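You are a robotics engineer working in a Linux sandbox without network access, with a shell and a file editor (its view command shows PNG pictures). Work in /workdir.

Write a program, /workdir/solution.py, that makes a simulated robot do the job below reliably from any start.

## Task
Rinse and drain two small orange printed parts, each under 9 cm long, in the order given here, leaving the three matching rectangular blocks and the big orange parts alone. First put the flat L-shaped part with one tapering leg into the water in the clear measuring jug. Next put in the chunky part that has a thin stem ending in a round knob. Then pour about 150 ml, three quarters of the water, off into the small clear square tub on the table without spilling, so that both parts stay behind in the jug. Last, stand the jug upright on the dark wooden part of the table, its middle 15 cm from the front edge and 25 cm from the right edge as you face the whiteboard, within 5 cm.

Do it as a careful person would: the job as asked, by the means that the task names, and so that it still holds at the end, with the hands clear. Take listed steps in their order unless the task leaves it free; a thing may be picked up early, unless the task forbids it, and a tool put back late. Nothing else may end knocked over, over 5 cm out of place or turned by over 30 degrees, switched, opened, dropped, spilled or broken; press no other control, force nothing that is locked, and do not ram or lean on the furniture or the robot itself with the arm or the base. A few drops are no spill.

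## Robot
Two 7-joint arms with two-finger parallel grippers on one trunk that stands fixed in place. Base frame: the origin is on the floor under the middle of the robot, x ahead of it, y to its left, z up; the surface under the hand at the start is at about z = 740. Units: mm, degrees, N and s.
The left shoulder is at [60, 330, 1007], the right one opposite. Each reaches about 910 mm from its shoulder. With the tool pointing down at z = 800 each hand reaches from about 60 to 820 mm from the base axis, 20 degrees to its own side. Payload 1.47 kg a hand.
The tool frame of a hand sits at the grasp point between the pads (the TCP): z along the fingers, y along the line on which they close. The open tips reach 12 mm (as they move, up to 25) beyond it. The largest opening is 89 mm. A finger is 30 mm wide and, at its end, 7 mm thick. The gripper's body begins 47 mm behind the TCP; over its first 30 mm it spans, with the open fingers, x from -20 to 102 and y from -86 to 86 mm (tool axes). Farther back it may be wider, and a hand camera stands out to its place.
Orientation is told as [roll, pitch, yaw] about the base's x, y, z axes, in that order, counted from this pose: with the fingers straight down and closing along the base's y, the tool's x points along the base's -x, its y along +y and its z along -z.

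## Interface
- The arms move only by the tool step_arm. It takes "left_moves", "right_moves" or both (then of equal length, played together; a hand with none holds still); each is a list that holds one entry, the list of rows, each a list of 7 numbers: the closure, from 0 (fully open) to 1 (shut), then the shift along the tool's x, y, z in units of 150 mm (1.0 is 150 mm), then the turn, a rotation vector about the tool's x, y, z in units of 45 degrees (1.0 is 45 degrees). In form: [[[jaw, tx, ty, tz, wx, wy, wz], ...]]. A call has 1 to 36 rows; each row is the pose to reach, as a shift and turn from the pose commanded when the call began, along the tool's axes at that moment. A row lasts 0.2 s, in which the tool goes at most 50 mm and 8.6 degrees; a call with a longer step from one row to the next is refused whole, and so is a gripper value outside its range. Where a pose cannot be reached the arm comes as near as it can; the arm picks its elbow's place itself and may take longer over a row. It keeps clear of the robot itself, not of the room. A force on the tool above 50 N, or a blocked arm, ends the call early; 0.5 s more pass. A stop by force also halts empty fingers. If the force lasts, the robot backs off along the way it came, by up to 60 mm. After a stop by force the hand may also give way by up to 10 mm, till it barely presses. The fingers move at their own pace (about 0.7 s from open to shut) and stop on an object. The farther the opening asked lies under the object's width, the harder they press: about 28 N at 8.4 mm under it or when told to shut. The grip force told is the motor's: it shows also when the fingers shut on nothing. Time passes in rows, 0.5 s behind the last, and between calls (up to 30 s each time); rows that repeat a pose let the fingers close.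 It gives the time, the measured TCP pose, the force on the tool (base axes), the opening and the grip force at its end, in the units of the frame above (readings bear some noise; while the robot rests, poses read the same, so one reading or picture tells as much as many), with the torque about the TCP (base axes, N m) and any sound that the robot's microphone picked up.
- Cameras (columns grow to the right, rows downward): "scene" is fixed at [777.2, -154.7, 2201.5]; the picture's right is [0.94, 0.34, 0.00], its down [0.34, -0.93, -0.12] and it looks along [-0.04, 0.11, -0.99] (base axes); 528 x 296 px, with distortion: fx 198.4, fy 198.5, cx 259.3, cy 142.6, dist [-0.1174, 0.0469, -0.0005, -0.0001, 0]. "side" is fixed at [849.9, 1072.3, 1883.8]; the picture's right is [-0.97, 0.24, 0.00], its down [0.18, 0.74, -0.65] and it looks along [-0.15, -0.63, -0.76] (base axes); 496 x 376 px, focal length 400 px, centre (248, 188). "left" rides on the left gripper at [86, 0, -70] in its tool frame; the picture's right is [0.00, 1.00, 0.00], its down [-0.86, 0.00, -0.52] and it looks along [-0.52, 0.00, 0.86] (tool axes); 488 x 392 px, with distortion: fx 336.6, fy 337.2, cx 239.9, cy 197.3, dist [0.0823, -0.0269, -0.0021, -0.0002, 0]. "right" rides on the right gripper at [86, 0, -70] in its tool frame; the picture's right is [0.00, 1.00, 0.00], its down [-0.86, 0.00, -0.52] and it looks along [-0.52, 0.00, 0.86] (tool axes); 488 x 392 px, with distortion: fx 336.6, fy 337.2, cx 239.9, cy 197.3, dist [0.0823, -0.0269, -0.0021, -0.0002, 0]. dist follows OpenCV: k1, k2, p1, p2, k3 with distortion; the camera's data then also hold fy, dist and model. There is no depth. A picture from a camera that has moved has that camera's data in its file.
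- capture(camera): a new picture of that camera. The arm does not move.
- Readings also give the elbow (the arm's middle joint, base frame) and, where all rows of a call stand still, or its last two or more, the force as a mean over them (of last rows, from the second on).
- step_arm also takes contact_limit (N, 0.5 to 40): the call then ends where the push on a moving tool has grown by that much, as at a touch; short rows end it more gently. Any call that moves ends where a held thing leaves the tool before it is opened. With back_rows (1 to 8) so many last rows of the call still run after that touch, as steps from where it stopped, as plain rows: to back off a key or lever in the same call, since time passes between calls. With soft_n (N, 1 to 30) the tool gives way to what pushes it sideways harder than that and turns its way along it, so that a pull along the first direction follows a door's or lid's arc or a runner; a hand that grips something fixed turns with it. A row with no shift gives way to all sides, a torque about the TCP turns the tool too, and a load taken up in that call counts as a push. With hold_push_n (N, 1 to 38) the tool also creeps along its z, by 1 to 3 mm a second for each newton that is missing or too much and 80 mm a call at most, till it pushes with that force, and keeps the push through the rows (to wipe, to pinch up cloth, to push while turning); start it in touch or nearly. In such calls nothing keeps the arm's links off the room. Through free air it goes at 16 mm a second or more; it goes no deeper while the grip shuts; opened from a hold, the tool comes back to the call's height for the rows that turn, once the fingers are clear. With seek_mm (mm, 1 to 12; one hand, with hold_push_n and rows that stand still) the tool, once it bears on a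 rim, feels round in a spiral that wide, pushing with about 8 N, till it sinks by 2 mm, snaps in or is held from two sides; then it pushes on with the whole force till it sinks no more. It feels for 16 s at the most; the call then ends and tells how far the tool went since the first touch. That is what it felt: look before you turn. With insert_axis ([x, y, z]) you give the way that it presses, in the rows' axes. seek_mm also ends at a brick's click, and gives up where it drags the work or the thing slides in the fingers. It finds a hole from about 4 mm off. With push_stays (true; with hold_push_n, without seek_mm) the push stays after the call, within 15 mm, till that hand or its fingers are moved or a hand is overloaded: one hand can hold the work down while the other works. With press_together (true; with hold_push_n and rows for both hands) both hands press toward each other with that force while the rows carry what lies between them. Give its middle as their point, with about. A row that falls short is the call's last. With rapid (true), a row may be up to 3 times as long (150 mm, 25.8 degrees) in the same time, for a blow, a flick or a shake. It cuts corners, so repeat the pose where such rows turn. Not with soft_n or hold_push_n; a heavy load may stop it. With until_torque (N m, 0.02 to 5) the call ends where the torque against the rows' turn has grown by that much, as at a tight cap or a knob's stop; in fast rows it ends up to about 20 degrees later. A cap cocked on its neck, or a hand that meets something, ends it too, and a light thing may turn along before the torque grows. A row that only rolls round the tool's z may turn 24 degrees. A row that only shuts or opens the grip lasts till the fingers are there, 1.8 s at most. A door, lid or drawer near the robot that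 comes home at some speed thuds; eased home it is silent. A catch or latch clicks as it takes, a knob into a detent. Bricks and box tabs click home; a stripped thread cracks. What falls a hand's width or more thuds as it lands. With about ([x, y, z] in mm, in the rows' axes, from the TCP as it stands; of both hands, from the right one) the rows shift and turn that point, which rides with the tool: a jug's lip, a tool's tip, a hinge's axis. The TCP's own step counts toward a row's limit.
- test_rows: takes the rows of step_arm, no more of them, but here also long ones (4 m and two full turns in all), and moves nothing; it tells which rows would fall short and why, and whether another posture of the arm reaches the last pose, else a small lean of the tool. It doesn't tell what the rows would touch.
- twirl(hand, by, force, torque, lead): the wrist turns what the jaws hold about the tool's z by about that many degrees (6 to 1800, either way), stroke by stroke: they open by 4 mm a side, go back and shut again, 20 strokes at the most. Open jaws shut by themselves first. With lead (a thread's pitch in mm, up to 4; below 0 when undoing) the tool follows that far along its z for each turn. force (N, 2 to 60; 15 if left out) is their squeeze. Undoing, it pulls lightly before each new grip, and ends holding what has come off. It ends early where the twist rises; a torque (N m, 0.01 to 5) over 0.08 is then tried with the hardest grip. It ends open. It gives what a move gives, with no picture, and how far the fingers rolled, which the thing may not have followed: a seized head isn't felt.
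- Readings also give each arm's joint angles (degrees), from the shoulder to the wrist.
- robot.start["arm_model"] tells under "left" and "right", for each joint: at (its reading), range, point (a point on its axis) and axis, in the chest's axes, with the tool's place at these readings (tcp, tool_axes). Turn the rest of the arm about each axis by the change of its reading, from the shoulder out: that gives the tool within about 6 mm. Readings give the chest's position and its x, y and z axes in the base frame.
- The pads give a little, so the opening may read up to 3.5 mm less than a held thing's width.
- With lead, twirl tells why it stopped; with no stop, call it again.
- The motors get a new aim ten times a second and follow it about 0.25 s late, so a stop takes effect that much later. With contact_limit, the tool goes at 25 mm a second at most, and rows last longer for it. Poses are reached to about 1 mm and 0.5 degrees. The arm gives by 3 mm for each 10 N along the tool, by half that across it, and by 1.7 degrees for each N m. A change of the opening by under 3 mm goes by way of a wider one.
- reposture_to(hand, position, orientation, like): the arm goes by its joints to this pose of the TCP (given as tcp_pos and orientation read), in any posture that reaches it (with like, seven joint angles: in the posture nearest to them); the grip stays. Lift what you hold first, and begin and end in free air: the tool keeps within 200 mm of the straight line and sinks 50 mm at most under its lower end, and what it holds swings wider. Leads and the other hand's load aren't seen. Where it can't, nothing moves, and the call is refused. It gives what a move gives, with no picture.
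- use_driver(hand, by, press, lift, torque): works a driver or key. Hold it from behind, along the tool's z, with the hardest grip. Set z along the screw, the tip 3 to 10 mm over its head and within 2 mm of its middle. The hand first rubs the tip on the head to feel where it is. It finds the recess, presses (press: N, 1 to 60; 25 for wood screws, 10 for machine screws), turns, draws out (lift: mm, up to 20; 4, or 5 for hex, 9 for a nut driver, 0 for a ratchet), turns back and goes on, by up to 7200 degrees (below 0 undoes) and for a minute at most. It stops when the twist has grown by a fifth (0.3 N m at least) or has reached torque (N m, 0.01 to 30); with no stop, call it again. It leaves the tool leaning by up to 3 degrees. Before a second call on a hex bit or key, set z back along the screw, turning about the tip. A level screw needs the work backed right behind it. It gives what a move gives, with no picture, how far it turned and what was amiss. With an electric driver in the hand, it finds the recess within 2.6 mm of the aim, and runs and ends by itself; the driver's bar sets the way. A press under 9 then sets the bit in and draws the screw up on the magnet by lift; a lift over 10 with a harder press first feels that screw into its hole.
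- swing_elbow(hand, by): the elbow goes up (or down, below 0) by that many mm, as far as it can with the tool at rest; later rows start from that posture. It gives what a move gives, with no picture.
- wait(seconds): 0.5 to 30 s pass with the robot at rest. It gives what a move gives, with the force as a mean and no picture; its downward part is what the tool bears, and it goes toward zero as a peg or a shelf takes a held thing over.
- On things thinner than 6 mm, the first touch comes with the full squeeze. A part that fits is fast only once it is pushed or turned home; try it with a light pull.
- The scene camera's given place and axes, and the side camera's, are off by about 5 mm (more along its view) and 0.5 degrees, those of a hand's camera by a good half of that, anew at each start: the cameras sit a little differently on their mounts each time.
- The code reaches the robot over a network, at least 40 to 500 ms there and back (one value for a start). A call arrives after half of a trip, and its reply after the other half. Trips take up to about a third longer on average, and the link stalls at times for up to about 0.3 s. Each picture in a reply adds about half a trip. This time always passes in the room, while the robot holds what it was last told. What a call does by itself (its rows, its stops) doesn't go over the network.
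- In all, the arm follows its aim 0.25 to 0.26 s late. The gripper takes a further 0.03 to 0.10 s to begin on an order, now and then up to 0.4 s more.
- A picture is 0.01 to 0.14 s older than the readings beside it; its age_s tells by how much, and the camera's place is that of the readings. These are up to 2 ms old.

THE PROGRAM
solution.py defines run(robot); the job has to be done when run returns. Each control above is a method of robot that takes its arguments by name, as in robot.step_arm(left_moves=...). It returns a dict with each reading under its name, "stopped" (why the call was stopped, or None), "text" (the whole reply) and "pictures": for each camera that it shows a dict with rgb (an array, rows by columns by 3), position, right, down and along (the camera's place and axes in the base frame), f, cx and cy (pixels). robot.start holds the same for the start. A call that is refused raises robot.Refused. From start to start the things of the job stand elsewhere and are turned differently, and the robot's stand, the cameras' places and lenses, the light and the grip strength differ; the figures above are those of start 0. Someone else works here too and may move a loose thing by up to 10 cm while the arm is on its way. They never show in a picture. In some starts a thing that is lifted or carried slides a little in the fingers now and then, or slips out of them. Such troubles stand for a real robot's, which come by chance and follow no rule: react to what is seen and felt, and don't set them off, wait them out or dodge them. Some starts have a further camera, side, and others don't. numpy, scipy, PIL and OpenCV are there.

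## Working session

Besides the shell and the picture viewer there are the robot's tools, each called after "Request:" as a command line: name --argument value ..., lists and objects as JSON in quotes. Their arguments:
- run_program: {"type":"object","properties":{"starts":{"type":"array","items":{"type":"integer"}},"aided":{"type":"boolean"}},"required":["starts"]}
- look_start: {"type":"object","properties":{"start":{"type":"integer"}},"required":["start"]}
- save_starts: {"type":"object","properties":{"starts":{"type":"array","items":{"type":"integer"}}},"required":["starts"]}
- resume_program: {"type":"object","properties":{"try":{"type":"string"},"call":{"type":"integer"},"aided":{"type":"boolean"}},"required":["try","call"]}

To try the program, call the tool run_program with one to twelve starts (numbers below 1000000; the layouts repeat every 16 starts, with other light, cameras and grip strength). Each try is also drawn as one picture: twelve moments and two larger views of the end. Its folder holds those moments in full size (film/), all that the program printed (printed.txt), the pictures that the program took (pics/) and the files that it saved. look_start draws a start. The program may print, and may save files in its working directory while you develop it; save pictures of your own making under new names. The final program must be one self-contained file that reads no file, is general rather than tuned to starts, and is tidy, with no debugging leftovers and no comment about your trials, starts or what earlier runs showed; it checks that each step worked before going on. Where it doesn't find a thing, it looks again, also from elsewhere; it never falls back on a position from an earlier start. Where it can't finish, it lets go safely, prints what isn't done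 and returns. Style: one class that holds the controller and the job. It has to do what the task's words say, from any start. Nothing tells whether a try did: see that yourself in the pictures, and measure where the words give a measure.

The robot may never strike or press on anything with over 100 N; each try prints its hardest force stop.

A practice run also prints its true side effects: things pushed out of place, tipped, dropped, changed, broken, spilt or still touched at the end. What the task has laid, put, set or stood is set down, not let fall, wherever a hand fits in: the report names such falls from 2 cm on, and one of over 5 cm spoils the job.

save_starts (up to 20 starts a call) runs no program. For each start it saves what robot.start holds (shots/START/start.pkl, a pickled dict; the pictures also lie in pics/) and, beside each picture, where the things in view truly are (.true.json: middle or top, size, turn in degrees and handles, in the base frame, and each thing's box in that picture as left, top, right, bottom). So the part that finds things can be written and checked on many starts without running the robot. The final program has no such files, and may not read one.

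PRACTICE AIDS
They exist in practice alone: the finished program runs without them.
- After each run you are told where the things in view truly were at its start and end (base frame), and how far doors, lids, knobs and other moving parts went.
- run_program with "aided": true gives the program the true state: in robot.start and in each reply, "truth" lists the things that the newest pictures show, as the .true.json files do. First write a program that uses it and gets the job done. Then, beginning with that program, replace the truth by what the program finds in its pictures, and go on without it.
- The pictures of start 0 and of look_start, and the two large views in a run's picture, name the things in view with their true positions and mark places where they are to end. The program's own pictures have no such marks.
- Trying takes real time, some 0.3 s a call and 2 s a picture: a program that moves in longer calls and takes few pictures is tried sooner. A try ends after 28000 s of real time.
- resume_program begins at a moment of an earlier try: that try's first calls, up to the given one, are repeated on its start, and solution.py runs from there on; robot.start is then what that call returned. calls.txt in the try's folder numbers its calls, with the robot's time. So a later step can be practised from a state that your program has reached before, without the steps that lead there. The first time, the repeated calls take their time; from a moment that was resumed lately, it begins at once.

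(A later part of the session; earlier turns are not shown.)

```bash
cd /workdir && cat src/d_moves.py src/e_look.py src/f_parts.py
```

```text
    # ------------------------------------------------------------------ moving

    def rows(self, hand, poses):
        """The rows of step_arm that lead through poses."""
        back = np.linalg.inv(self.pose(hand))
        steps = [back @ pose for pose in poses]
        return [[self.closure[hand], *(step[:3, 3] / 150).tolist(),
                 *(Rotation.from_matrix(step[:3, :3]).as_rotvec(degrees=True) / 45).tolist()] for step in steps]

    def step(self, hand, poses, **options):
        """One call of step_arm. Gives why it was stopped, or None."""
        self.readings = self.robot.step_arm(**{hand + "_moves": [self.rows(hand, poses)]}, **options)
        return self.readings["stopped"]

    def move(self, hand, path, speed=220.0, spin=38.0, **options):
        """Goes through the poses of path, easing in and out. Gives why it was stopped, or None."""
        path = [self.pose(hand), *path]
        gaps = np.array([gap(a, b) for a, b in zip(path, path[1:])])
        times = np.r_[0, np.cumsum((gaps / [speed, spin]).max(1) + 1e-6)]
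        calls = int(max(times[-1] / 6.4, gaps[:, 1].sum() / 170)) + 1
        count = int(np.ceil(times[-1] / calls / 0.2)) + 3
        pace = np.minimum(4, np.minimum(np.arange(1, count + 1), np.arange(count, 0, -1)))
        for call in range(calls):
            moments = (call + np.cumsum(pace) / pace.sum()) * times[-1] / calls
            places = np.minimum(np.interp(moments, times, np.arange(len(path))), len(path) - 1 - 1e-9)
            poses = [blend(path[int(at)], path[int(at) + 1], at % 1) for at in places]
            stopped = self.step(hand, poses, **options)
            distance, angle = gap(self.pose(hand), poses[-1])
            if stopped or distance > 12 or angle > 4:
                return stopped or "the arm fell short"
        return None

    def feel(self, hand, path, speed=25.0, **options):
        """Moves slowly and stops at a touch. Gives why it was stopped, or None."""
        return self.move(hand, path, speed, contact_limit=TOUCH, **options)

    def set_opening(self, hand, width):
        self.closure[hand] = float(np.clip(1 - width / FULL_OPENING, 0, 1))
        self.step(hand, [self.pose(hand)])
        return self.opening(hand)

    def raised(self, hand, pose):
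        """The pose lifted to travel height and drawn in as far as the arm's reach needs it."""
        if pose[2, 3] >= TRAVEL_Z:
            return pose
        outward = self.from_shoulder(hand, pose)
        return shift([*(unit(outward) * min(0, 610 - np.linalg.norm(outward))), TRAVEL_Z - pose[2, 3]]) @ pose

    def travel(self, hand, pose, joints=None):
        """Crosses the table to a pose, at travel height and into an easy posture. Tells whether it got there."""
        if self.pose(hand)[2, 3] < TRAVEL_Z - 15 and self.move(hand, [self.raised(hand, self.pose(hand))]):
            return False
        if joints is None:
            options, strains = (a[0] for a in self.postures(hand, [pose]))
            joints = options[np.argmin(strains + np.abs(options - self.joints(hand)).max(1) / 800)]
        high = self.raised(hand, pose)
        like, strain = self.solve(hand, high, joints[None], 10)
        if strain[0] > 5:
            return False
        line = [blend(self.pose(hand), high, share) for share in np.linspace(0, 1, 9)[1:]]
        end, strain = self.track(hand, self.joints(hand)[None], np.array([line]))
        if strain[0] > 0.9 or np.abs(end - like).max() > 20:
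            if not self.reposture(hand, high, like[0]) and strain[0] > 5:
                return False
        if max(gap(self.pose(hand), high)) > 2 and self.move(hand, [high]):
            return False
        return pose is high or self.feel(hand, [pose]) is None

    def reposture(self, hand, pose, joints):
        """Goes to a pose by the joints. Tells whether the robot took the call."""
        angles = Rotation.from_matrix(pose[:3, :3] @ ZERO_ORIENTATION).as_euler("xyz", degrees=True)
        try:
            self.readings = self.robot.reposture_to(hand=hand, position=pose[:3, 3].tolist(),
                                                    orientation=angles.tolist(), like=joints.tolist())
        except self.robot.Refused:
            return False
        return True

    def park(self, hand):
        """Takes a hand out of the way, to where it watches the dark wood."""
        resting = viewing_pose(*RESTING_VIEWS[hand])
        if max(gap(self.pose(hand), resting)) > 10:
            self.travel(hand, resting)

    def go(self, hand, pose, joints=None):
        """Parks the other hand and travels. Tells whether it got there."""
        self.park(self.other(hand))
        self.working = hand
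        return self.travel(hand, pose, joints)

    # ------------------------------------------------------------------ looking

    def look(self, camera):
        return self.robot.capture(camera=camera)["pictures"][camera]

    def views(self, views):
        """A picture from each of the views that can be reached."""
        for hand, eye, target in views:
            if self.go(hand, viewing_pose(eye, (*target, TABLE_Z), 0)):
                yield self.look(hand)

    def look_down(self, pose):
        """A picture from above of the table round a pose."""
        target = np.array([*pose[:2, 3], TABLE_Z + 60])
        options = [(abs(ahead - 40) / 400, [viewing_pose(target + turn("z", azimuth)[:3, 0] * ahead + 340 * UP, target, azimuth)])
                   for azimuth in range(-90, 91, 30) for ahead in (40, -40, -140, -260)]
        choice = self.easiest(options)
        if choice:
            hand, joints, (_, path) = choice
            self.go(hand, path[0], joints)
        return self.look(self.working)

    def locate(self, vessel, near):
        """Measures a vessel from above, searching the wood if it is not near a pose. Gives its pose and the picture."""
        spotted = (find_vessel(picture, vessel, *WOOD_AREA) for picture in self.views(WOOD_VIEWS))
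        for support, pose in itertools.chain([] if near is None else [(1.0, near)], spotted):
            for _ in range(3):
                if support < 0.42:
                    break
                aim, picture = pose, self.look_down(pose)
                support, pose = find_vessel(picture, vessel, *around(aim, 150))
                if support > 0.42 and apart(pose, aim) < 45:
                    return pose, picture
        raise RuntimeError(f"{vessel['name']} is not to be seen standing on the table")

    def measure_jug(self):
        """Measures the jug anew. Gives the orange area in it."""
        last, (self.jug, picture) = self.jug, self.locate(JUG, self.jug)
        if last is not None and apart(last, self.jug) > 12:
            self.alarms["jug"] = 0
        return orange_in(picture, self.jug)

    def watch_tub(self, hand):
        """Notes the cameras that stand still and see the tub while a hand pours, and by how much each is off."""
        self.park(self.other(hand))
        self.watchers = {}
        for camera in sorted(set(self.robot.start["pictures"]) - {hand}):
            support, pose = find_vessel(self.look(camera), TUB, *around(self.tub, 50))
            if support > 0.42 and apart(pose, self.tub) < 30:
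                self.watchers[camera] = pose[:3, 3] - self.tub[:3, 3]

    def sight_tub(self):
        """The matches of the tub in the cameras that watch it."""
        for camera, error in self.watchers.items():
            support, pose = find_vessel(self.look(camera), TUB, *around(self.tub, 130), [shift(error) @ self.tub])
            if support > 0.55:
                yield support, shift(-error) @ pose

    def heed(self, name, in_place):
        """Tells whether to go on after a check. A check that has twice raised a false alarm is overruled."""
        self.alarms[name] += not in_place
        return in_place or self.alarms[name] > 2

    def jug_is_still_there(self, hand):
        support, pose = find_vessel(self.look(hand), JUG, *around(self.jug, 130), [self.jug])
        return self.heed("jug", support > 0.18 and apart(pose, self.jug) < 14)

    def tub_is_still_there(self):
        return self.heed("tub", any(apart(pose, self.tub) < 10 for _, pose in self.sight_tub()))

    def find_goal(self):
        """The place for the jug, from the table's front right corner as seen in two views."""
        for picture in self.views(CORNER_VIEWS):
            contrast, corner = find_corner(picture)
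            if contrast > 0.15 and np.all(corner[:2, 3] < self.jug[:2, 3] - [50, 0]):
                place = corner[:2, 3]
                for second in self.views([("right", (*(place + [200, 40]), 1260), place + [80, 30])]):
                    contrast, again = find_corner(second)
                    if contrast > 0.15 and apart(corner, again) < 25:
                        return (apply(corner, GOAL_FROM_CORNER) + apply(again, GOAL_FROM_CORNER))[:2] / 2
        raise RuntimeError("the table's front right corner is not to be seen")

    # ------------------------------------------------------------------ the parts

    def find(self, part, near, doubted):
        """Looks for a part round a pose, then all over the table, lying on its base and then on any side.

        A match counts for less where it was doubted before. Gives the picture, the likeness and the pose.
        """
        count = len(BENCH_VIEWS + WOOD_VIEWS)
        nearby = [] if near is None else [(self.look_down(near), part["rests"], around(near, 200))]
        all_over = ((picture, rests, TABLE_AREA) for rests in (part["rests"][:1], part["rests"])
                    for picture in self.views(itertools.islice(self.table_views, count)))
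        for picture, rests, area in itertools.chain(nearby, all_over):
            matches = ranked((likeness - 0.03 * sum(apart(pose, doubt) < 25 for doubt in doubted), pose)
                             for likeness, pose in find_part(picture, part, rests, *area) if apart(pose, self.jug) > 55)
            if matches and matches[0][0] > LIKENESS:
                return picture, *matches[0]
        raise RuntimeError(f"{part['name']} is not to be seen on the table")

    def plan_pinch(self, picture, part, pose, failed):
        """The easiest pinch of a part that keeps off its neighbours, with a hand that also reaches into the jug."""
        rest = rest_of(part, pose)
        key = part["name"], rest.tobytes()
        if key not in self.known_pinches:
            self.known_pinches[key] = pinches(apply(rest, part["skin"]))
        clutter = clutter_round(picture, part, pose)
        options = []
        for cost, grasp, width, opening in self.known_pinches[key]:
            grasp = pose @ np.linalg.inv(rest) @ grasp
            path = [grasp @ shift([0, 0, -100]), grasp]
            room = [(self.clearance(apply(tool, HAND_BALLS[:, :3])) - HAND_BALLS[:, 3]).min() for tool in path]
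            soles = apply(grasp, [(x, side * (opening / 2 + y), 18) for x in range(-16, 17, 4)
                                  for y in range(-6, 13, 3) for side in (1, -1)])
            cost += 3 * sample(clutter, project(picture, soles)).mean() + max(0, 25 - min(room)) / 25
            cost += 0.5 * sum(max(gap(grasp, tried)) < 15 for tried in failed)
            if room[0] > 5 and room[1] > -12:
                options.append((cost, path, width, opening))
        ways_in = self.ways_into_jug(np.zeros((1, 3)))
        return self.easiest(options, [hand for hand in HANDS if self.easiest(ways_in, [hand])])

    def pinch(self, hand, grasp, width, opening):
        """Comes down round a part and grips it. Tells whether it is in the hand."""
        self.set_opening(hand, opening)
        self.feel(hand, [shift(50 * UP) @ grasp, grasp])
        if gap(self.pose(hand), grasp)[0] < 6 and abs(self.set_opening(hand, 0) - width) < 6:
            return True
        self.release(hand, opening)
        return False

    def release(self, hand, opening=None):
        """Opens the fingers a little, draws them straight up and opens them fully. Gives the pose where they opened."""
        pose = self.pose(hand)
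        self.set_opening(hand, opening or self.opening(hand) + 14)
        if pose[2, 3] < RELEASE_Z + 80:
            self.move(hand, [shift(100 * UP) @ pose], speed=100.0)
        self.set_opening(hand, FULL_OPENING)
        return pose

    def pick(self, part, near):
        """Finds a part and grips it. Gives the hand and the part's corners in the tool frame."""
        doubted, failed, sighting = [], [], None
        for _ in range(12):
            picture, from_afar, near = sighting or self.find(part, near, doubted)
            sighting, choice = None, self.plan_pinch(picture, part, near, failed)
            if choice is None:
                doubted.append(near)
                continue
            hand, joints, (_, (before, grasp), width, opening) = choice
            if self.go(hand, before, joints):
                picture = self.look(hand)
                close_up, seen = (find_part(picture, part, [rest_of(part, near)], *around(near, 130)) or [(0, near)])[0]
                if max(gap(seen, near)) > 15 and close_up > LIKENESS:
                    sighting = picture, close_up, seen
                    continue
                if max(gap(seen, near)) > 15 or (from_afar + close_up) / 2 < LIKENESS + 0.01:
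                    doubted.append(near)
                elif self.pinch(hand, seen @ np.linalg.inv(near) @ grasp, width, opening):
                    return hand, apply(np.linalg.inv(self.pose(hand)) @ seen, np.concatenate(part["bodies"]))
            failed.append(grasp)
        raise RuntimeError(f"{part['name']} could not be gripped")

    def ways_into_jug(self, corners):
        """Options to lower a held part into the middle of the jug, as deep as the hand fits."""
        outline = np.vstack([corners, [(x, y, -20) for x in (-15, 15) for y in (-38, 38)]])
        options = []
        for azimuth, lean in itertools.product(range(0, 360, 30), (0, 15, 30, 40)):
            tool = tool_pose([0, 0, RELEASE_Z + lean / 4], azimuth, lean)
            middle, radius = cv2.minEnclosingCircle(apply(tool, outline)[:, :2].astype(np.float32))
            tool = shift(self.jug[:2, 3] - middle) @ tool
            options.append((lean / 60 + max(0, radius - 45) / 15, [shift(115 * UP) @ tool, tool]))
        return options

    def lower_into_jug(self, hand, corners):
        """Carries a held part over the jug and down into it. Tells whether it is inside."""
        choice = self.easiest(self.ways_into_jug(corners), [hand])
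        if choice is None:
            return False
        _, joints, (_, (over, inside)) = choice
        if not (self.go(hand, over, joints) and self.holds_something(hand) and self.jug_is_still_there(hand)):
            return False
        if self.feel(hand, [inside], speed=20.0) and self.holds_something(hand):
            self.move(hand, [shift(5 * UP) @ self.pose(hand)])
        return self.pose(hand)[2, 3] < inside[2, 3] + 15 and self.jug_is_still_there(hand)

    def put_in_jug(self, hand, corners):
        """Lets go of a held part in the jug, or puts it back if that fails. Gives the pose at which it left the hand."""
        origin = self.pose(hand)
        self.move(hand, [shift(60 * UP) @ origin], speed=100.0)
        if not (self.holds_something(hand) and self.lower_into_jug(hand, corners)) and self.holds_something(hand):
            self.go(hand, shift(50 * UP) @ origin)
            self.feel(hand, [origin])
        return self.release(hand)

    def rinse(self, part, covered):
        """Puts a part into the jug, in which orange things cover an area. Gives the area that they cover then."""
        last = None
        for _ in range(7):
            last = self.put_in_jug(*self.pick(part, last))
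            area = self.measure_jug()
            if area > covered + 400 or (area > 500 and apart(last, self.jug) < 35):
                return area
        raise RuntimeError(f"{part['name']} did not get into the jug")
```

```bash
cd /workdir && cat src/g_jug.py src/h_job.py; cat lg.sh; ls runs | tail -20
```

```text
    # ------------------------------------------------------------------ planning the jug's ways

    def plan_carry(self, hand, grip, joints, start, ending):
        """Ways to carry the jug from start, with each turn about the vertical, the easiest first.

        ending gives a cost and the last poses for the spout's azimuth. A way is its cost, its path and the last posture.
        """
        swings, costs, paths = np.arange(-260, 261, 20), [], []
        for swing in swings:
            cost, last = ending(heading(start[:3, 1]) - 90 + swing)
            costs.append(cost + abs(swing) / 900)
            paths.append(carrying_path(start, last[0], swing) + last[1:])
        ends, strain = self.track(hand, np.tile(joints, (len(swings), 1)), np.array(paths) @ grip)
        return sorted(zip(costs + strain + 2 * (strain > 1), paths, ends), key=lambda way: way[0])

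    def plan_standing(self, hand, grip, joints, start, place, handle_near=False):
        """The cost and the path of the easiest way to stand the jug at a place, its handle off the tub."""
        def ending(azimuth):
            end = standing(*place, azimuth) @ shift(-JUG_MIDDLE)
            crowded = apart(end @ shift([-85, 0, 0]), self.tub) < 85 or apart(end, self.tub) < 115
            return 10 * crowded + handle_near * abs(wrap(azimuth)) / 90, [shift(LIFT * UP) @ end, end]

        return self.plan_carry(hand, grip, joints, start, ending)[0][:2]

    def plan_pour(self, hand, grip, joints, start, goal):
        """The cost and the path of the easiest way to the tub from which the jug can be tipped and taken on to the goal."""
        tilts = np.linspace(CARRY_TILT, LIKELY_TILT, 6)
        ways = self.plan_carry(hand, grip, joints, start, lambda azimuth: (
            0, [pouring_pose(self.tub, azimuth, tilt) for tilt in (*tilts, *tilts[-2::-1])]))
        return cheapest([(cost if cost > 2 else max(cost, self.plan_standing(hand, grip, end, path[-1], goal)[0]),
                          path[:2 - 2 * len(tilts)]) for cost, path, end in ways[:3]])

    def plan_hold(self, plan_on):
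        """The easiest way to take the jug from which plan_on leads on. Gives the hand, the grip and the posture, or None."""
        holds, lifted = [], shift(LIFT * UP) @ self.jug
        for hand, (cost, lean, place) in itertools.product(HANDS, HANDLE_GRIPS):
            grip = tool_pose(place, 180, -lean)
            before = self.jug @ grip @ shift([0, 0, -70])
            path = np.array([[self.raised(hand, before), before, self.jug @ grip, lifted @ grip]])
            joints, strains = (a[0] for a in self.postures(hand, [before]))
            joints = joints[np.argsort(strains)][:np.sum(strains < 1)]
            for n, posture in enumerate(joints):
                if all(np.abs(posture - earlier).max() > 25 for earlier in joints[:n]):
                    end, strain = self.track(hand, posture[None], path)
                    worst = max(strain[0], plan_on(hand, grip, end[0], lifted)[0]) if strain[0] < 1 else 10
                    if worst < 2:
                        holds.append((cost + worst, hand, grip, posture))
        return cheapest(holds)[1:] if holds else None

    # ------------------------------------------------------------------ the jug

    def take_jug(self, hand, grip, joints):
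        """Grips the jug's handle and lifts it. Tells whether the hand bears it."""
        grasp, self.grip = self.jug @ grip, grip
        if not (self.go(hand, grasp @ shift([0, 0, -70]), joints) and self.jug_is_still_there(hand)):
            return False
        self.set_opening(hand, HANDLE_OPENING)
        if self.feel(hand, [grasp]) is None and abs(self.set_opening(hand, 0) - HANDLE_WIDTH) < 3.5:
            self.pivot_error = np.clip(find_pivot(self.look(hand), self.pose(hand), grip)[1], -4, 4)
            self.move(hand, [shift(15 * UP) @ grasp], speed=20.0)
            if self.weigh(hand, 1.5) > 1.2 and self.holds_something(hand):
                self.move(hand, [shift(LIFT * UP) @ grasp], speed=80.0)
                if self.holds_something(hand):
                    return True
            elif self.holds_something(hand):
                self.feel(hand, [grasp])
        self.leave_jug(hand)
        return False

    def leave_jug(self, hand):
        self.set_opening(hand, HANDLE_OPENING)
        self.move(hand, [self.pose(hand) @ shift([0, 0, -60])], speed=60.0)
        self.set_opening(hand, FULL_OPENING)

    def check_grip(self, hand):
        """Looks how the jug hangs in the hand."""
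        support, pivot = find_pivot(self.look(hand), self.pose(hand), self.grip)
        if support > 0.4:
            self.grip = self.grip @ turn("y", self.pivot_error - pivot)

    def held_jug(self, hand):
        return self.pose(hand) @ np.linalg.inv(self.grip)

    def carry(self, hand, path):
        """Takes the held jug through poses. Tells whether it got there."""
        return self.holds_something(hand) and self.move(hand, np.array(path) @ self.grip, speed=120.0, spin=28.0) is None

    def stand_jug(self, hand, places, handle_near=False):
        """Sets the held jug down at the first of the places that the arm reaches, and lets go."""
        for place in places:
            cost, path = self.plan_standing(hand, self.grip, self.joints(hand), self.held_jug(hand), place, handle_near)
            if cost < 10:
                break
        self.carry(hand, path[1:-1])
        self.check_grip(hand)
        self.carry(hand, [shift(30 * UP) @ path[-1]])
        if self.holds_something(hand):
            self.feel(hand, [shift(-12 * UP) @ path[-1] @ self.grip], speed=12.0)
        self.jug = standing(*self.held_jug(hand)[:2, 3], heading(path[-1][:3, 0]))
        self.leave_jug(hand)

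    def tip(self, hand, azimuth, tilt, rate):
        """Tips the jug about its lip. Tells whether it got to that tilt."""
        now = np.degrees(np.arccos(min(1.0, self.held_jug(hand)[2, 2])))
        tilts = np.linspace(now, tilt, int(abs(tilt - now) / 3) + 2)
        path = [pouring_pose(self.tub, azimuth, at) @ self.grip for at in tilts]
        return self.holds_something(hand) and self.feel(hand, path, spin=rate) is None

    def bring_to_tub(self, hand, goal):
        """Carries the held jug to the tub, tips it short of pouring and weighs it. Gives the spout's azimuth, or None."""
        for _ in range(4):
            cost, path = self.plan_pour(hand, self.grip, self.joints(hand), self.held_jug(hand), goal)
            if cost > 10 or not self.carry(hand, path[1:]):
                return None
            azimuth = heading(path[-1][:3, 0])
            self.check_grip(hand)
            if self.tub_is_still_there():
                if self.tip(hand, azimuth, DRY_TILT, 10.0):
                    self.drained_weight = self.drained_weight or self.weigh(hand, 20.0) - POUR_ML * NEWTON_PER_ML
                    self.check_grip(hand)
                    if self.tub_is_still_there():
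                        return azimuth
                self.tip(hand, azimuth, CARRY_TILT, 12.0)
            self.carry(hand, path[-2::-1])
            sightings = ranked(self.sight_tub())
            if not sightings:
                return None
            if apart(sightings[0][1], self.tub) > 10:
                self.tub, self.alarms["tub"] = sightings[0][1], 0
        return None

    def pour(self, hand, goal):
        """Pours into the tub in steps, weighing the jug after each. Tells whether enough is out."""
        azimuth = self.bring_to_tub(hand, goal)
        if azimuth is None:
            return False
        tilt, missing = FIRST_TILT, POUR_ML
        while missing > 7 and tilt <= MOST_TILT and self.tip(hand, azimuth, tilt, 2.5):
            self.weigh(hand, 2.0)
            missing = (self.weigh(hand, 12.0) - self.drained_weight) / NEWTON_PER_ML
            tilt += np.clip(missing / 9, 1, 4)
        self.tip(hand, azimuth, CARRY_TILT, 12.0)
        return missing < 20 and self.holds_something(hand)

    def drain(self, goal):
        """Pours the water off into the tub and sets the jug down at the goal."""
        self.jug_in_the_way = False
        for _ in range(6):
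            self.tub = self.locate(TUB, self.tub)[0]
            self.measure_jug()
            hold = self.plan_hold(lambda *held: self.plan_pour(*held, goal))
            if hold is None:
                side = 1 if self.jug[1, 3] > self.tub[1, 3] else -1
                self.move_jug((goal[0] + 10, self.tub[1, 3] + 190 * side), handle_near=True)
                continue
            hand = hold[0]
            self.watch_tub(hand)
            if self.take_jug(*hold):
                origin = apply(self.jug, JUG_MIDDLE)[:2]
                poured = self.pour(hand, goal)
                self.stand_jug(hand, [goal, origin] if poured else [origin, goal])
                if poured:
                    return
        raise RuntimeError("the water could not be poured off")

    def move_jug(self, place, handle_near=False):
        """Takes the jug from where it was measured to a place."""
        hold = self.plan_hold(lambda *held: self.plan_standing(*held, place, handle_near))
        if hold is None:
            raise RuntimeError("no hand can take the jug by its handle")
        if self.take_jug(*hold):
            self.stand_jug(hold[0], [place, apply(self.jug, JUG_MIDDLE)[:2]], handle_near)

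    # ------------------------------------------------------------------ the job

    def settle_jug(self, goal):
        """Sees that the jug stands at the goal, and takes it there if not. Gives the orange area in it."""
        for _ in range(4):
            area = self.measure_jug()
            if np.linalg.norm(apply(self.jug, JUG_MIDDLE)[:2] - goal) < 18:
                return area
            self.move_jug(goal)
        raise RuntimeError("the jug does not stand at its place")

    def do_job(self):
        steps = [f"put {part['name']} into the jug" for part in PARTS] + ["pour the water off", "stand the jug at its place"]
        try:
            covered = self.measure_jug()
            self.tub = self.locate(TUB, None)[0]
            for part in PARTS:
                covered = self.rinse(part, covered)
                steps.pop(0)
            goal = self.find_goal()
            self.drain(goal)
            steps.pop(0)
            if self.settle_jug(goal) < 0.5 * covered:
                raise RuntimeError("the parts are not both to be seen in the jug")
            print("The job is done.")
        except (RuntimeError, self.robot.Refused) as trouble:
            print(f"Stopped: {trouble}. Not done: {'; '.join(steps)}.")
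        self.park(self.working)
#!/bin/bash
# lg.sh run [pattern to drop]
grep -v "look \|reposture\|there True\|pinched True\|weigh 1.5\|weigh 2.0\|take True${2:+\|$2}" /workdir/runs/$1/log.txt | sed 's/array//g; s/  */ /g; s/printed //; s/; the commanded[^[]*//; s/the flat L-shaped part/L/; s/the chunky part with the knob/T/; s/stopped in row//' | cut -c1-150
014_start7
015_start0
016_start0
016_start16
016_start19
016_start3
017_start0
017_start11
017_start15
017_start3
017_start7
017_start9
018_start24
018_start25
018_start26
018_start27
018_start28
018_start29
018_start30
018_start31
```

Request:
run_program --starts '[29,30,32,33,34,35,36,37]' --aided true

```text
start 29: the program ran to its end; ended at 364 s after 106 calls; force stops 0; side effects: none; picture: runs/019_start29/film.png
truly, at the start (base frame, mm): printed gripper finger middle [629.0, 372.0, 747.0], turned 6.0 degrees; measuring jug middle [418.0, 3.0, 812.0], turned 67.0 degrees; printed pivot arm middle [658.0, 18.0, 753.0], turned 23.0 degrees; empty parts tub middle [370.0, 160.0, 782.0], turned 179.0 degrees; work table top [713.0, 190.0, 740.0], turned -90.0 degrees; block two brass insert middle [500.0, 235.0, 757.0], slid to 0.0 (shut 0.0, open 4.0); block three brass insert middle [500.0, 170.0, 757.0], slid to 0.0 (shut 0.0, open 4.0); printed mount block middle [500.0, 235.0, 748.0], turned -95.0 degrees; block one brass insert middle [500.0, 300.0, 757.0], slid to 0.0 (shut 0.0, open 4.0); printed mount block middle [500.0, 170.0, 748.0], turned -87.0 degrees; printed mount block middle [500.0, 300.0, 748.0], turned -86.0 degrees
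truly, at the end (base frame, mm): printed gripper finger middle [371.0, -198.0, 759.0], turned -176.0 degrees; measuring jug middle [380.0, -163.0, 812.0], turned 70.0 degrees; printed pivot arm middle [354.0, -175.0, 777.0], turned -171.0 degrees; empty parts tub middle [370.0, 160.0, 782.0], turned 179.0 degrees; work table top [713.0, 190.0, 740.0], turned -90.0 degrees; harness wire middle [532.0, -571.0, 772.0]; cycloid disc middle [512.0, 480.0, 744.0], turned -90.0 degrees; heat shrink pack middle [667.0, -640.0, 872.0], turned -90.0 degrees; harness wire middle [543.0, -595.0, 772.0]; harness wire middle [518.0, -576.0, 756.0]; harness wire middle [540.0, -607.0, 767.0]; harness wire middle [542.0, -559.0, 755.0]; new ring bearing middle [512.0, 390.0, 743.0], turned -90.0 degrees; harness wire middle [531.0, -649.0, 773.0]
truly, parts that move: block two brass insert slides from 0 (shut) to 4 (open) mm: 0 at the start, 0 to 0 on the way, 0 at the end; block three brass insert slides from 0 (shut) to 4 (open) mm: 0 at the start, 0 to 0 on the way, 0 at the end; block one brass insert slides from 0 (shut) to 4 (open) mm: 0 at the start, 0 to 0 on the way, 0 at the end; motor six rotor turns from 0 (shut) to 360 (open) degrees: 0 at the start, 0 to 0 on the way, 0 at the end; iron heat key slides from 0 (shut) to 2 (open) mm: -0 at the start, -0 to -0 on the way, -0 at the end
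339/1082 poured True 148 ml
The job is done.

start 30: the program ran to its end; ended at 399 s after 109 calls; force stops 0; side effects: none; picture: runs/019_start30/film.png
truly, at the start (base frame, mm): printed gripper finger middle [663.0, 214.0, 747.0], turned 150.0 degrees; measuring jug middle [425.0, -120.0, 812.0], turned 62.0 degrees; printed pivot arm middle [632.0, -116.0, 753.0], turned 12.0 degrees; empty parts tub middle [398.0, 228.0, 782.0], turned -49.0 degrees; work table top [713.0, 90.0, 740.0], turned -90.0 degrees; block two brass insert middle [500.0, 135.0, 757.0], slid to 0.0 (shut 0.0, open 4.0); block one brass insert middle [500.0, 200.0, 757.0], slid to 0.0 (shut 0.0, open 4.0); block three brass insert middle [500.0, 70.0, 757.0], slid to 0.0 (shut 0.0, open 4.0); printed mount block middle [500.0, 135.0, 748.0], turned -95.0 degrees; printed mount block middle [500.0, 200.0, 748.0], turned -86.0 degrees; printed mount block middle [500.0, 70.0, 748.0], turned -87.0 degrees; new ring bearing middle [512.0, 290.0, 743.0], turned -90.0 degrees; signal wire middle [544.0, -116.0, 741.0]; signal wire middle [546.0, -114.0, 741.0]
truly, at the end (base frame, mm): printed gripper finger middle [356.0, -293.0, 775.0], turned 166.0 degrees; measuring jug middle [383.0, -270.0, 812.0], turned 62.0 degrees; printed pivot arm middle [399.0, -302.0, 782.0], turned 169.0 degrees; empty parts tub middle [398.0, 228.0, 782.0], turned -49.0 degrees; work table top [713.0, 90.0, 740.0], turned -90.0 degrees; cycloid disc middle [512.0, 380.0, 744.0], turned -90.0 degrees; harness wire middle [532.0, -671.0, 772.0]
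truly, parts that move: block two brass insert slides from 0 (shut) to 4 (open) mm: 0 at the start, 0 to 0 on the way, 0 at the end; block one brass insert slides from 0 (shut) to 4 (open) mm: 0 at the start, 0 to 0 on the way, 0 at the end; block three brass insert slides from 0 (shut) to 4 (open) mm: 0 at the start, 0 to 0 on the way, 0 at the end; motor six rotor turns from 0 (shut) to 360 (open) degrees: 0 at the start, 0 to 0 on the way, 0 at the end; iron heat key slides from 0 (shut) to 2 (open) mm: -0 at the start, -0 to -0 on the way, -0 at the end; trip button slides from 0 (shut) to 3 (open) mm: -0 at the start, -0 to -0 on the way, -0 at the end; reset lever turns from 0 (shut) to 35 (open) degrees: 0.3 at the start, 0.3 to 0.3 on the way, 0.3 at the end
368/1233 poured True 153 ml
Stopped: the parts are not both to be seen in the jug. Not done: stand the jug at its place.

start 32: the program ran to its end; ended at 355 s after 106 calls; force stops 0; side effects: none; picture: runs/019_start32/film.png
truly, at the start (base frame, mm): printed gripper finger middle [684.0, 448.0, 747.0], turned -92.0 degrees; measuring jug middle [483.0, -25.0, 812.0], turned -90.0 degrees; printed pivot arm middle [679.0, 2.0, 753.0], turned -21.0 degrees; empty parts tub middle [457.0, 135.0, 782.0], turned -2.0 degrees; work table top [762.0, 190.0, 740.0], turned -90.0 degrees
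truly, at the end (base frame, mm): printed gripper finger middle [452.0, -161.0, 763.0], turned 86.0 degrees; measuring jug middle [423.0, -171.0, 812.0], turned -149.0 degrees; printed pivot arm middle [427.0, -154.0, 767.0], turned 79.0 degrees; empty parts tub middle [457.0, 135.0, 782.0], turned -2.0 degrees; work table top [762.0, 190.0, 740.0], turned -90.0 degrees; harness wire middle [582.0, -571.0, 772.0]; cycloid disc middle [562.0, 480.0, 744.0], turned -90.0 degrees; harness wire middle [568.0, -576.0, 756.0]; harness wire middle [593.0, -595.0, 772.0]
truly, parts that move: block three brass insert slides from 0 (shut) to 4 (open) mm: 0 at the start, 0 to 0 on the way, 0 at the end; block two brass insert slides from 0 (shut) to 4 (open) mm: 0 at the start, 0 to 0 on the way, 0 at the end; block one brass insert slides from 0 (shut) to 4 (open) mm: 0 at the start, 0 to 0 on the way, 0 at the end; motor six rotor turns from 0 (shut) to 360 (open) degrees: 0 at the start, 0 to 0 on the way, 0 at the end
329/1178 poured True 147 ml
The job is done.

start 33: the program ran to its end; ended at 647 s after 180 calls; force stops 0; side effects: none; picture: runs/019_start33/film.png
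truly, at the start (base frame, mm): printed gripper finger middle [669.0, 512.0, 747.0], turned -177.0 degrees; measuring jug middle [432.0, -25.0, 812.0], turned -90.0 degrees; printed pivot arm middle [762.0, -38.0, 753.0], turned 78.0 degrees; empty parts tub middle [383.0, 285.0, 782.0], turned -147.0 degrees; work table top [713.0, 190.0, 740.0], turned -90.0 degrees; signal wire middle [544.0, -16.0, 741.0]; signal wire middle [546.0, -14.0, 741.0]; bus adapter board middle [611.0, -120.0, 746.0], turned 164.0 degrees; bus adapter board middle [612.0, -170.0, 746.0], turned -29.0 degrees
truly, at the end (base frame, mm): printed gripper finger middle [352.0, -206.0, 784.0], turned -53.0 degrees; measuring jug middle [385.0, -169.0, 812.0], turned 71.0 degrees; printed pivot arm middle [377.0, -190.0, 754.0], turned -144.0 degrees; empty parts tub middle [383.0, 285.0, 782.0], turned -147.0 degrees; work table top [713.0, 190.0, 740.0], turned -90.0 degrees; harness wire middle [532.0, -571.0, 772.0]; cycloid disc middle [512.0, 480.0, 744.0], turned -90.0 degrees; heat shrink pack middle [667.0, -640.0, 872.0], turned -90.0 degrees; harness wire middle [543.0, -595.0, 772.0]; harness wire middle [518.0, -576.0, 756.0]; harness wire middle [540.0, -607.0, 767.0]; harness wire middle [542.0, -559.0, 755.0]; new ring bearing middle [512.0, 390.0, 743.0], turned -90.0 degrees; harness wire middle [531.0, -649.0, 773.0]
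truly, parts that move: block three brass insert slides from 0 (shut) to 4 (open) mm: 0 at the start, 0 to 0 on the way, 0 at the end; block two brass insert slides from 0 (shut) to 4 (open) mm: 0 at the start, 0 to 0 on the way, 0 at the end; block one brass insert slides from 0 (shut) to 4 (open) mm: 0 at the start, 0 to 0 on the way, 0 at the end; trip button slides from 0 (shut) to 3 (open) mm: -0 at the start, -0 to -0 on the way, -0 at the end; iron heat key slides from 0 (shut) to 2 (open) mm: -0 at the start, -0 to -0 on the way, -0 at the end; press carriage slides from 0 (shut) to 32 (open) mm: -0 at the start, -0 to -0 on the way, -0 at the end; iron power key slides from 0 (shut) to 2 (open) mm: -0 at the start, -0 to -0 on the way, -0 at the end
152/273 release [718. -65. 979.] 0.0 [-0.1, -0.6, 1.9]
165/307 find the chunky part with the knob (851 -148 110) z 755 like 0.95
228/408 still there False
268/462 find the chunky part with the knob (850 -145 110) z 755 like 0.95
323/535 still there False
364/602 find the chunky part with the knob (850 -144 110) z 755 like 0.95
618/1457 poured True 150 ml
The job is done.

start 34: the program ran to its end; ended at 354 s after 105 calls; force stops 0; side effects: none; picture: runs/019_start34/film.png
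truly, at the start (base frame, mm): printed gripper finger middle [672.0, 304.0, 747.0], turned -131.0 degrees; measuring jug middle [482.0, -125.0, 812.0], turned -90.0 degrees; printed pivot arm middle [770.0, -200.0, 753.0], turned -118.0 degrees; empty parts tub middle [423.0, 162.0, 782.0], turned -146.0 degrees; work table top [763.0, 90.0, 740.0], turned -90.0 degrees; block three brass insert middle [550.0, 70.0, 757.0], slid to 0.0 (shut 0.0, open 4.0); block two brass insert middle [550.0, 135.0, 757.0], slid to 0.0 (shut 0.0, open 4.0); printed mount block middle [550.0, 70.0, 748.0], turned -87.0 degrees; printed mount block middle [550.0, 135.0, 748.0], turned -95.0 degrees; block one brass insert middle [550.0, 200.0, 757.0], slid to 0.0 (shut 0.0, open 4.0); printed mount block middle [550.0, 200.0, 748.0], turned -86.0 degrees; new ring bearing middle [562.0, 290.0, 743.0], turned -90.0 degrees
truly, at the end (base frame, mm): printed gripper finger middle [404.0, -232.0, 797.0], turned -144.0 degrees; measuring jug middle [431.0, -275.0, 812.0], turned -47.0 degrees; printed pivot arm middle [412.0, -252.0, 767.0], turned -156.0 degrees; empty parts tub middle [423.0, 162.0, 782.0], turned -146.0 degrees; work table top [763.0, 90.0, 740.0], turned -90.0 degrees
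truly, parts that move: block three brass insert slides from 0 (shut) to 4 (open) mm: 0 at the start, 0 to 0 on the way, 0 at the end; block two brass insert slides from 0 (shut) to 4 (open) mm: 0 at the start, 0 to 0 on the way, 0 at the end; block one brass insert slides from 0 (shut) to 4 (open) mm: 0 at the start, 0 to 0 on the way, 0 at the end; motor six rotor turns from 0 (shut) to 360 (open) degrees: 0 at the start, 0 to 0 on the way, 0 at the end
327/990 poured True 154 ml
The job is done.

start 35: the program ran to its end; ended at 1365 s after 386 calls; force stops 0; side effects: spilled 192 ml or g; something was spilt; picture: runs/019_start35/film.png
truly, at the start (base frame, mm): printed gripper finger middle [761.0, 242.0, 747.0], turned 118.0 degrees; measuring jug middle [532.0, -125.0, 812.0], turned -90.0 degrees; printed pivot arm middle [745.0, -25.0, 753.0], turned -159.0 degrees; empty parts tub middle [487.0, 163.0, 782.0], turned -13.0 degrees; work table top [813.0, 90.0, 740.0], turned -90.0 degrees
truly, at the end (base frame, mm): printed gripper finger middle [502.0, -78.0, 759.0], turned 27.0 degrees; measuring jug middle [517.0, -110.0, 812.0], turned -47.0 degrees; printed pivot arm middle [490.0, -106.0, 783.0], turned -176.0 degrees; empty parts tub middle [487.0, 163.0, 782.0], turned -13.0 degrees; work table top [813.0, 90.0, 740.0], turned -90.0 degrees
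truly, parts that move: block three brass insert slides from 0 (shut) to 4 (open) mm: 0 at the start, 0 to 0 on the way, 0 at the end; block two brass insert slides from 0 (shut) to 4 (open) mm: 0 at the start, 0 to 0 on the way, 0 at the end; block one brass insert slides from 0 (shut) to 4 (open) mm: 0 at the start, 0 to 0 on the way, 0 at the end; motor six rotor turns from 0 (shut) to 360 (open) degrees: 0 at the start, 0 to 0 on the way, 0 at the end
397/1189 poured False 108 ml
587/1601 poured False 95 ml
777/1926 poured False 94 ml
966/2238 poured False 95 ml
1156/2588 poured False 98 ml
1345/2942 poured False 102 ml
Stopped: the water could not be poured off. Not done: pour the water off; stand the jug at its place.

start 36: the program ran to its end; ended at 444 s after 123 calls; force stops 0; side effects: none; picture: runs/019_start36/film.png
truly, at the start (base frame, mm): printed gripper finger middle [666.0, 213.0, 747.0], turned -8.0 degrees; measuring jug middle [462.0, -121.0, 812.0], turned 135.0 degrees; printed pivot arm middle [694.0, -127.0, 753.0], turned -103.0 degrees; empty parts tub middle [415.0, 41.0, 782.0], turned -6.0 degrees; work table top [763.0, 90.0, 740.0], turned -90.0 degrees; block three brass insert middle [550.0, 70.0, 757.0], slid to 0.0 (shut 0.0, open 4.0); printed mount block middle [550.0, 135.0, 748.0], turned -95.0 degrees; printed mount block middle [550.0, 70.0, 748.0], turned -87.0 degrees; signal wire middle [594.0, -116.0, 741.0]; printed mount block middle [550.0, 200.0, 748.0], turned -86.0 degrees; signal wire middle [596.0, -114.0, 741.0]
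truly, at the end (base frame, mm): printed gripper finger middle [406.0, -284.0, 775.0], turned -171.0 degrees; measuring jug middle [425.0, -262.0, 812.0], turned 95.0 degrees; printed pivot arm middle [448.0, -300.0, 783.0], turned -168.0 degrees; empty parts tub middle [415.0, 41.0, 782.0], turned -6.0 degrees; work table top [763.0, 90.0, 740.0], turned -90.0 degrees
truly, parts that move: block three brass insert slides from 0 (shut) to 4 (open) mm: 0 at the start, 0 to 0 on the way, 0 at the end; block two brass insert slides from 0 (shut) to 4 (open) mm: 0 at the start, 0 to 0 on the way, 0 at the end; block one brass insert slides from 0 (shut) to 4 (open) mm: 0 at the start, 0 to 0 on the way, 0 at the end; motor six rotor turns from 0 (shut) to 360 (open) degrees: 0 at the start, 0 to 0 on the way, 0 at the end
67/112 pinched False 88.7
72/137 find the flat L-shaped part (713 153 -13) z 748 like 0.90
417/1293 poured True 148 ml
The job is done.

start 37: the program ran to its end; ended at 363 s after 109 calls; force stops 0; side effects: none; picture: runs/019_start37/film.png
truly, at the start (base frame, mm): printed gripper finger middle [699.0, 187.0, 747.0], turned -64.0 degrees; measuring jug middle [482.0, -125.0, 812.0], turned -90.0 degrees; printed pivot arm middle [762.0, -188.0, 753.0], turned 162.0 degrees; empty parts tub middle [467.0, 218.0, 782.0], turned 82.0 degrees; work table top [763.0, 90.0, 740.0], turned -90.0 degrees; block two brass insert middle [550.0, 135.0, 757.0], slid to 0.0 (shut 0.0, open 4.0); block one brass insert middle [550.0, 200.0, 757.0], slid to 0.0 (shut 0.0, open 4.0); printed mount block middle [550.0, 135.0, 748.0], turned -95.0 degrees; printed mount block middle [550.0, 70.0, 748.0], turned -87.0 degrees
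truly, at the end (base frame, mm): printed gripper finger middle [459.0, -286.0, 763.0], turned 45.0 degrees; measuring jug middle [429.0, -266.0, 812.0], turned 150.0 degrees; printed pivot arm middle [465.0, -276.0, 786.0], turned 32.0 degrees; empty parts tub middle [467.0, 218.0, 782.0], turned 82.0 degrees; work table top [763.0, 90.0, 740.0], turned -90.0 degrees
truly, parts that move: block two brass insert slides from 0 (shut) to 4 (open) mm: 0 at the start, 0 to 0 on the way, 0 at the end; block one brass insert slides from 0 (shut) to 4 (open) mm: 0 at the start, 0 to 0 on the way, 0 at the end; block three brass insert slides from 0 (shut) to 4 (open) mm: 0 at the start, 0 to 0 on the way, 0 at the end; motor six rotor turns from 0 (shut) to 360 (open) degrees: 0 at the start, 0 to 0 on the way, 0 at the end
333/1089 poured True 145 ml
The job is done.
```

```bash
cd /workdir && grep -v "reposture" runs/019_start35/log.txt | sed 's/array//g; s/  */ /g' | cut -c1-170 | sed -n 1,110p
```

```text
6/6 look 0 left views
13/24 look 1 left look_down
13/34 locate the jug (531 -112 91) area 0
18/38 look 2 left views
24/54 look 3 left look_down
24/55 locate the tub (487 161 -13) area 0
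27/58 look 4 left views
27/66 find the flat L-shaped part (759 242 117) z 748 like 0.94
27/85 pinch plan ('left', '0.47', ([756., 234., 772.]), 'az -93 lean 20 w 24')
50/98 look 5 left pick
60/105 pinched True 23.9
71/119 look 6 left jug_is_still_there
71/121 still there True
81/131 look 7 left jug_is_still_there
81/139 still there True
81/139 release [ 525. -112. 861.] 23.9 [0.0, 1.0, 0.3]
85/143 TRUTH printed gripper finger [538.0, -119.0, 839.0] 32.0 -> [530.0, -121.0, 768.0] 22.0 0
93/154 look 8 left look_down
93/164 locate the jug (531 -111 90) area 2075
102/172 look 9 right views
102/196 find the chunky part with the knob (737 -18 -160) z 750 like 0.93
102/217 pinch plan ('left', '0.28', ([737., -2., 771.]), 'az -70 lean 40 w 46')
135/245 look 10 left pick
147/264 pinched True 46.3
158/277 look 11 left jug_is_still_there
158/283 still there True
168/294 look 12 left jug_is_still_there
168/301 still there True
168/301 release [ 532. -110. 862.] 46.3 [0.0, 1.1, -1.0]
173/306 TRUTH printed gripper finger [530.0, -121.0, 768.0] 22.0 -> [528.0, -131.0, 768.0] 23.0 22
173/306 TRUTH printed pivot arm [532.0, -118.0, 830.0] -179.0 -> [537.0, -103.0, 779.0] 175.0 22
180/315 look 13 left look_down
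180/320 locate the jug (531 -111 90) area 3644
190/330 look 14 right views
194/341 look 15 right views
194/346 goal [ 476. -274.]
202/355 look 16 right look_down
202/359 locate the tub (488 162 -13) area 0
206/365 look 17 right look_down
206/369 locate the jug (533 -112 91) area 3631
206/378 hold ('right', ([-77., 0., 130.]), ([ 8., 5., -5., 120., 30., 58., 76.])) 9s
206/383 look 18 left watch_tub
206/384 look 19 scene watch_tub
206/387 look 20 side watch_tub
206/389 watchers {'left': ([ 1., -3., 0.]), 'scene': ([19., 1., 0.]), 'side': ([ 1., -19., 0.])}
224/397 look 21 right jug_is_still_there
224/401 still there True
234/413 look 22 right take_jug
238/422 weigh 1.5 4.07 tool [ 533. -190. 885.] 22.0 [-0.29, -0.01, -0.03]
240/436 take True 22.1
245/470 look 23 right check_grip
245/471 grip lean 25 err -1.0 support 0.19 tilt 19.7 true 54
245/474 look 24 left sight_tub
245/475 tub there True
251/519 tip az 131 -> 50.0 True [ 42. 39. 9. 62. -30. 84. 103.]
271/669 weigh 20.0 3.00 tool [564. 75. 982.] 22.1 [0.15, 0.12, 0.0]
271/676 look 25 right check_grip
271/676 grip lean 25 err -1.0 support 0.17 tilt 50.1 true 69
271/680 look 26 left sight_tub
271/682 tub there True
283/783 tip az 131 -> 68.0 True [ 55. 46. 3. 55. -43. 93. 110.]
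286/802 weigh 2.0 2.68 tool [539. 105. 988.] 22.1 [0.14, 0.13, 0.01]
298/881 weigh 12.0 2.50 tool [539. 105. 988.] 22.1 [0.16, 0.14, -0.04]
301/906 tip az 131 -> 72.0 True [ 58. 48. 2. 52. -46. 96. 110.]
304/925 weigh 2.0 2.48 tool [533. 111. 991.] 22.1 [0.11, 0.15, 0.01]
316/951 weigh 12.0 2.18 tool [533. 111. 991.] 22.1 [0.17, 0.11, -0.03]
319/973 tip az 131 -> 76.0 True [ 61. 51. 0. 48. -48. 100. 110.]
322/983 weigh 2.0 2.11 tool [526. 118. 994.] 22.1 [0.09, 0.15, 0.01]
335/1002 weigh 12.0 2.18 tool [526. 118. 994.] 22.1 [0.14, 0.1, 0.01]
338/1019 tip az 131 -> 80.0 True [ 63. 54. -1. 45. -50. 102. 110.]
340/1033 weigh 2.0 1.98 tool [520. 126. 997.] 22.1 [0.15, 0.13, -0.04]
353/1066 weigh 12.0 2.05 tool [520. 126. 997.] 22.1 [0.11, 0.09, 0.01]
356/1080 tip az 131 -> 84.0 True [ 66. 58. -3. 40. -52. 105. 109.]
358/1087 weigh 2.0 1.99 tool [513. 132. 999.] 22.1 [0.13, 0.16, 0.01]
371/1116 weigh 12.0 2.13 tool [513. 132. 999.] 22.1 [0.12, 0.13, 0.0]
374/1125 tip az 131 -> 88.0 True [ 68. 65. -6. 30. -54. 109. 106.]
377/1134 weigh 2.0 1.86 tool [ 507. 141. 1001.] 22.1 [0.13, 0.09, 0.0]
389/1161 weigh 12.0 1.94 tool [ 507. 141. 1001.] 22.1 [0.15, 0.12, 0.0]
389/1165 look 27 left poured
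389/1167 look 28 right poured
397/1189 tip az 131 -> 20.0 True [25. 43. 19. 49. -8. 90. 88.]
397/1189 poured False 108 ml
401/1204 look 29 right check_grip
401/1205 grip lean 25 err -1.0 support 0.39 tilt 0.3 true 9
405/1217 STOP right [ 578. -170. 896.] [0.0, -0.2, -1.0] w 22.1 22.1 stopped in row 6 (right hand): the force on the tool changed by as much as was asked; the commanded p
405/1220 look 30 right leave
405/1220 leave ([533.0, -120.0, 813.0], 0)
414/1237 look 31 right look_down
414/1238 locate the tub (488 162 77) area 0
418/1246 look 32 right look_down
418/1249 locate the jug (524 -111 132) area 2603
418/1254 hold ('right', ([-77., 0., 130.]), ([ 8., 29., -3., 83., 22., 84., 48.])) 5s
418/1260 look 33 left watch_tub
418/1264 look 34 scene watch_tub
418/1266 look 35 side watch_tub
418/1267 watchers {'left': ([ 1., -2., 0.]), 'scene': ([18., 1., 0.]), 'side': ([ 1., -18., 0.])}
434/1277 look 36 right jug_is_still_there
434/1281 still there True
444/1297 look 37 right take_jug
449/1308 weigh 1.5 1.75 tool [ 576. -168. 886.] 21.5 [-0.1, -0.07, 0.02]
451/1318 take True 21.5
455/1331 look 38 right check_grip
455/1331 grip lean 25 err -0.5 support 0.65 tilt 20.1 true 20
455/1334 look 39 left sight_tub
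455/1335 tub there True
461/1346 tip az 132 -> 50.0 True [ 55. 39. -12. 63. -17. 81. 96.]
461/1348 look 40 right check_grip
461/1348 grip lean 24 err -0.5 support 0.68 tilt 49.4 true 50
461/1351 look 41 left sight_tub
461/1352 tub there True
```

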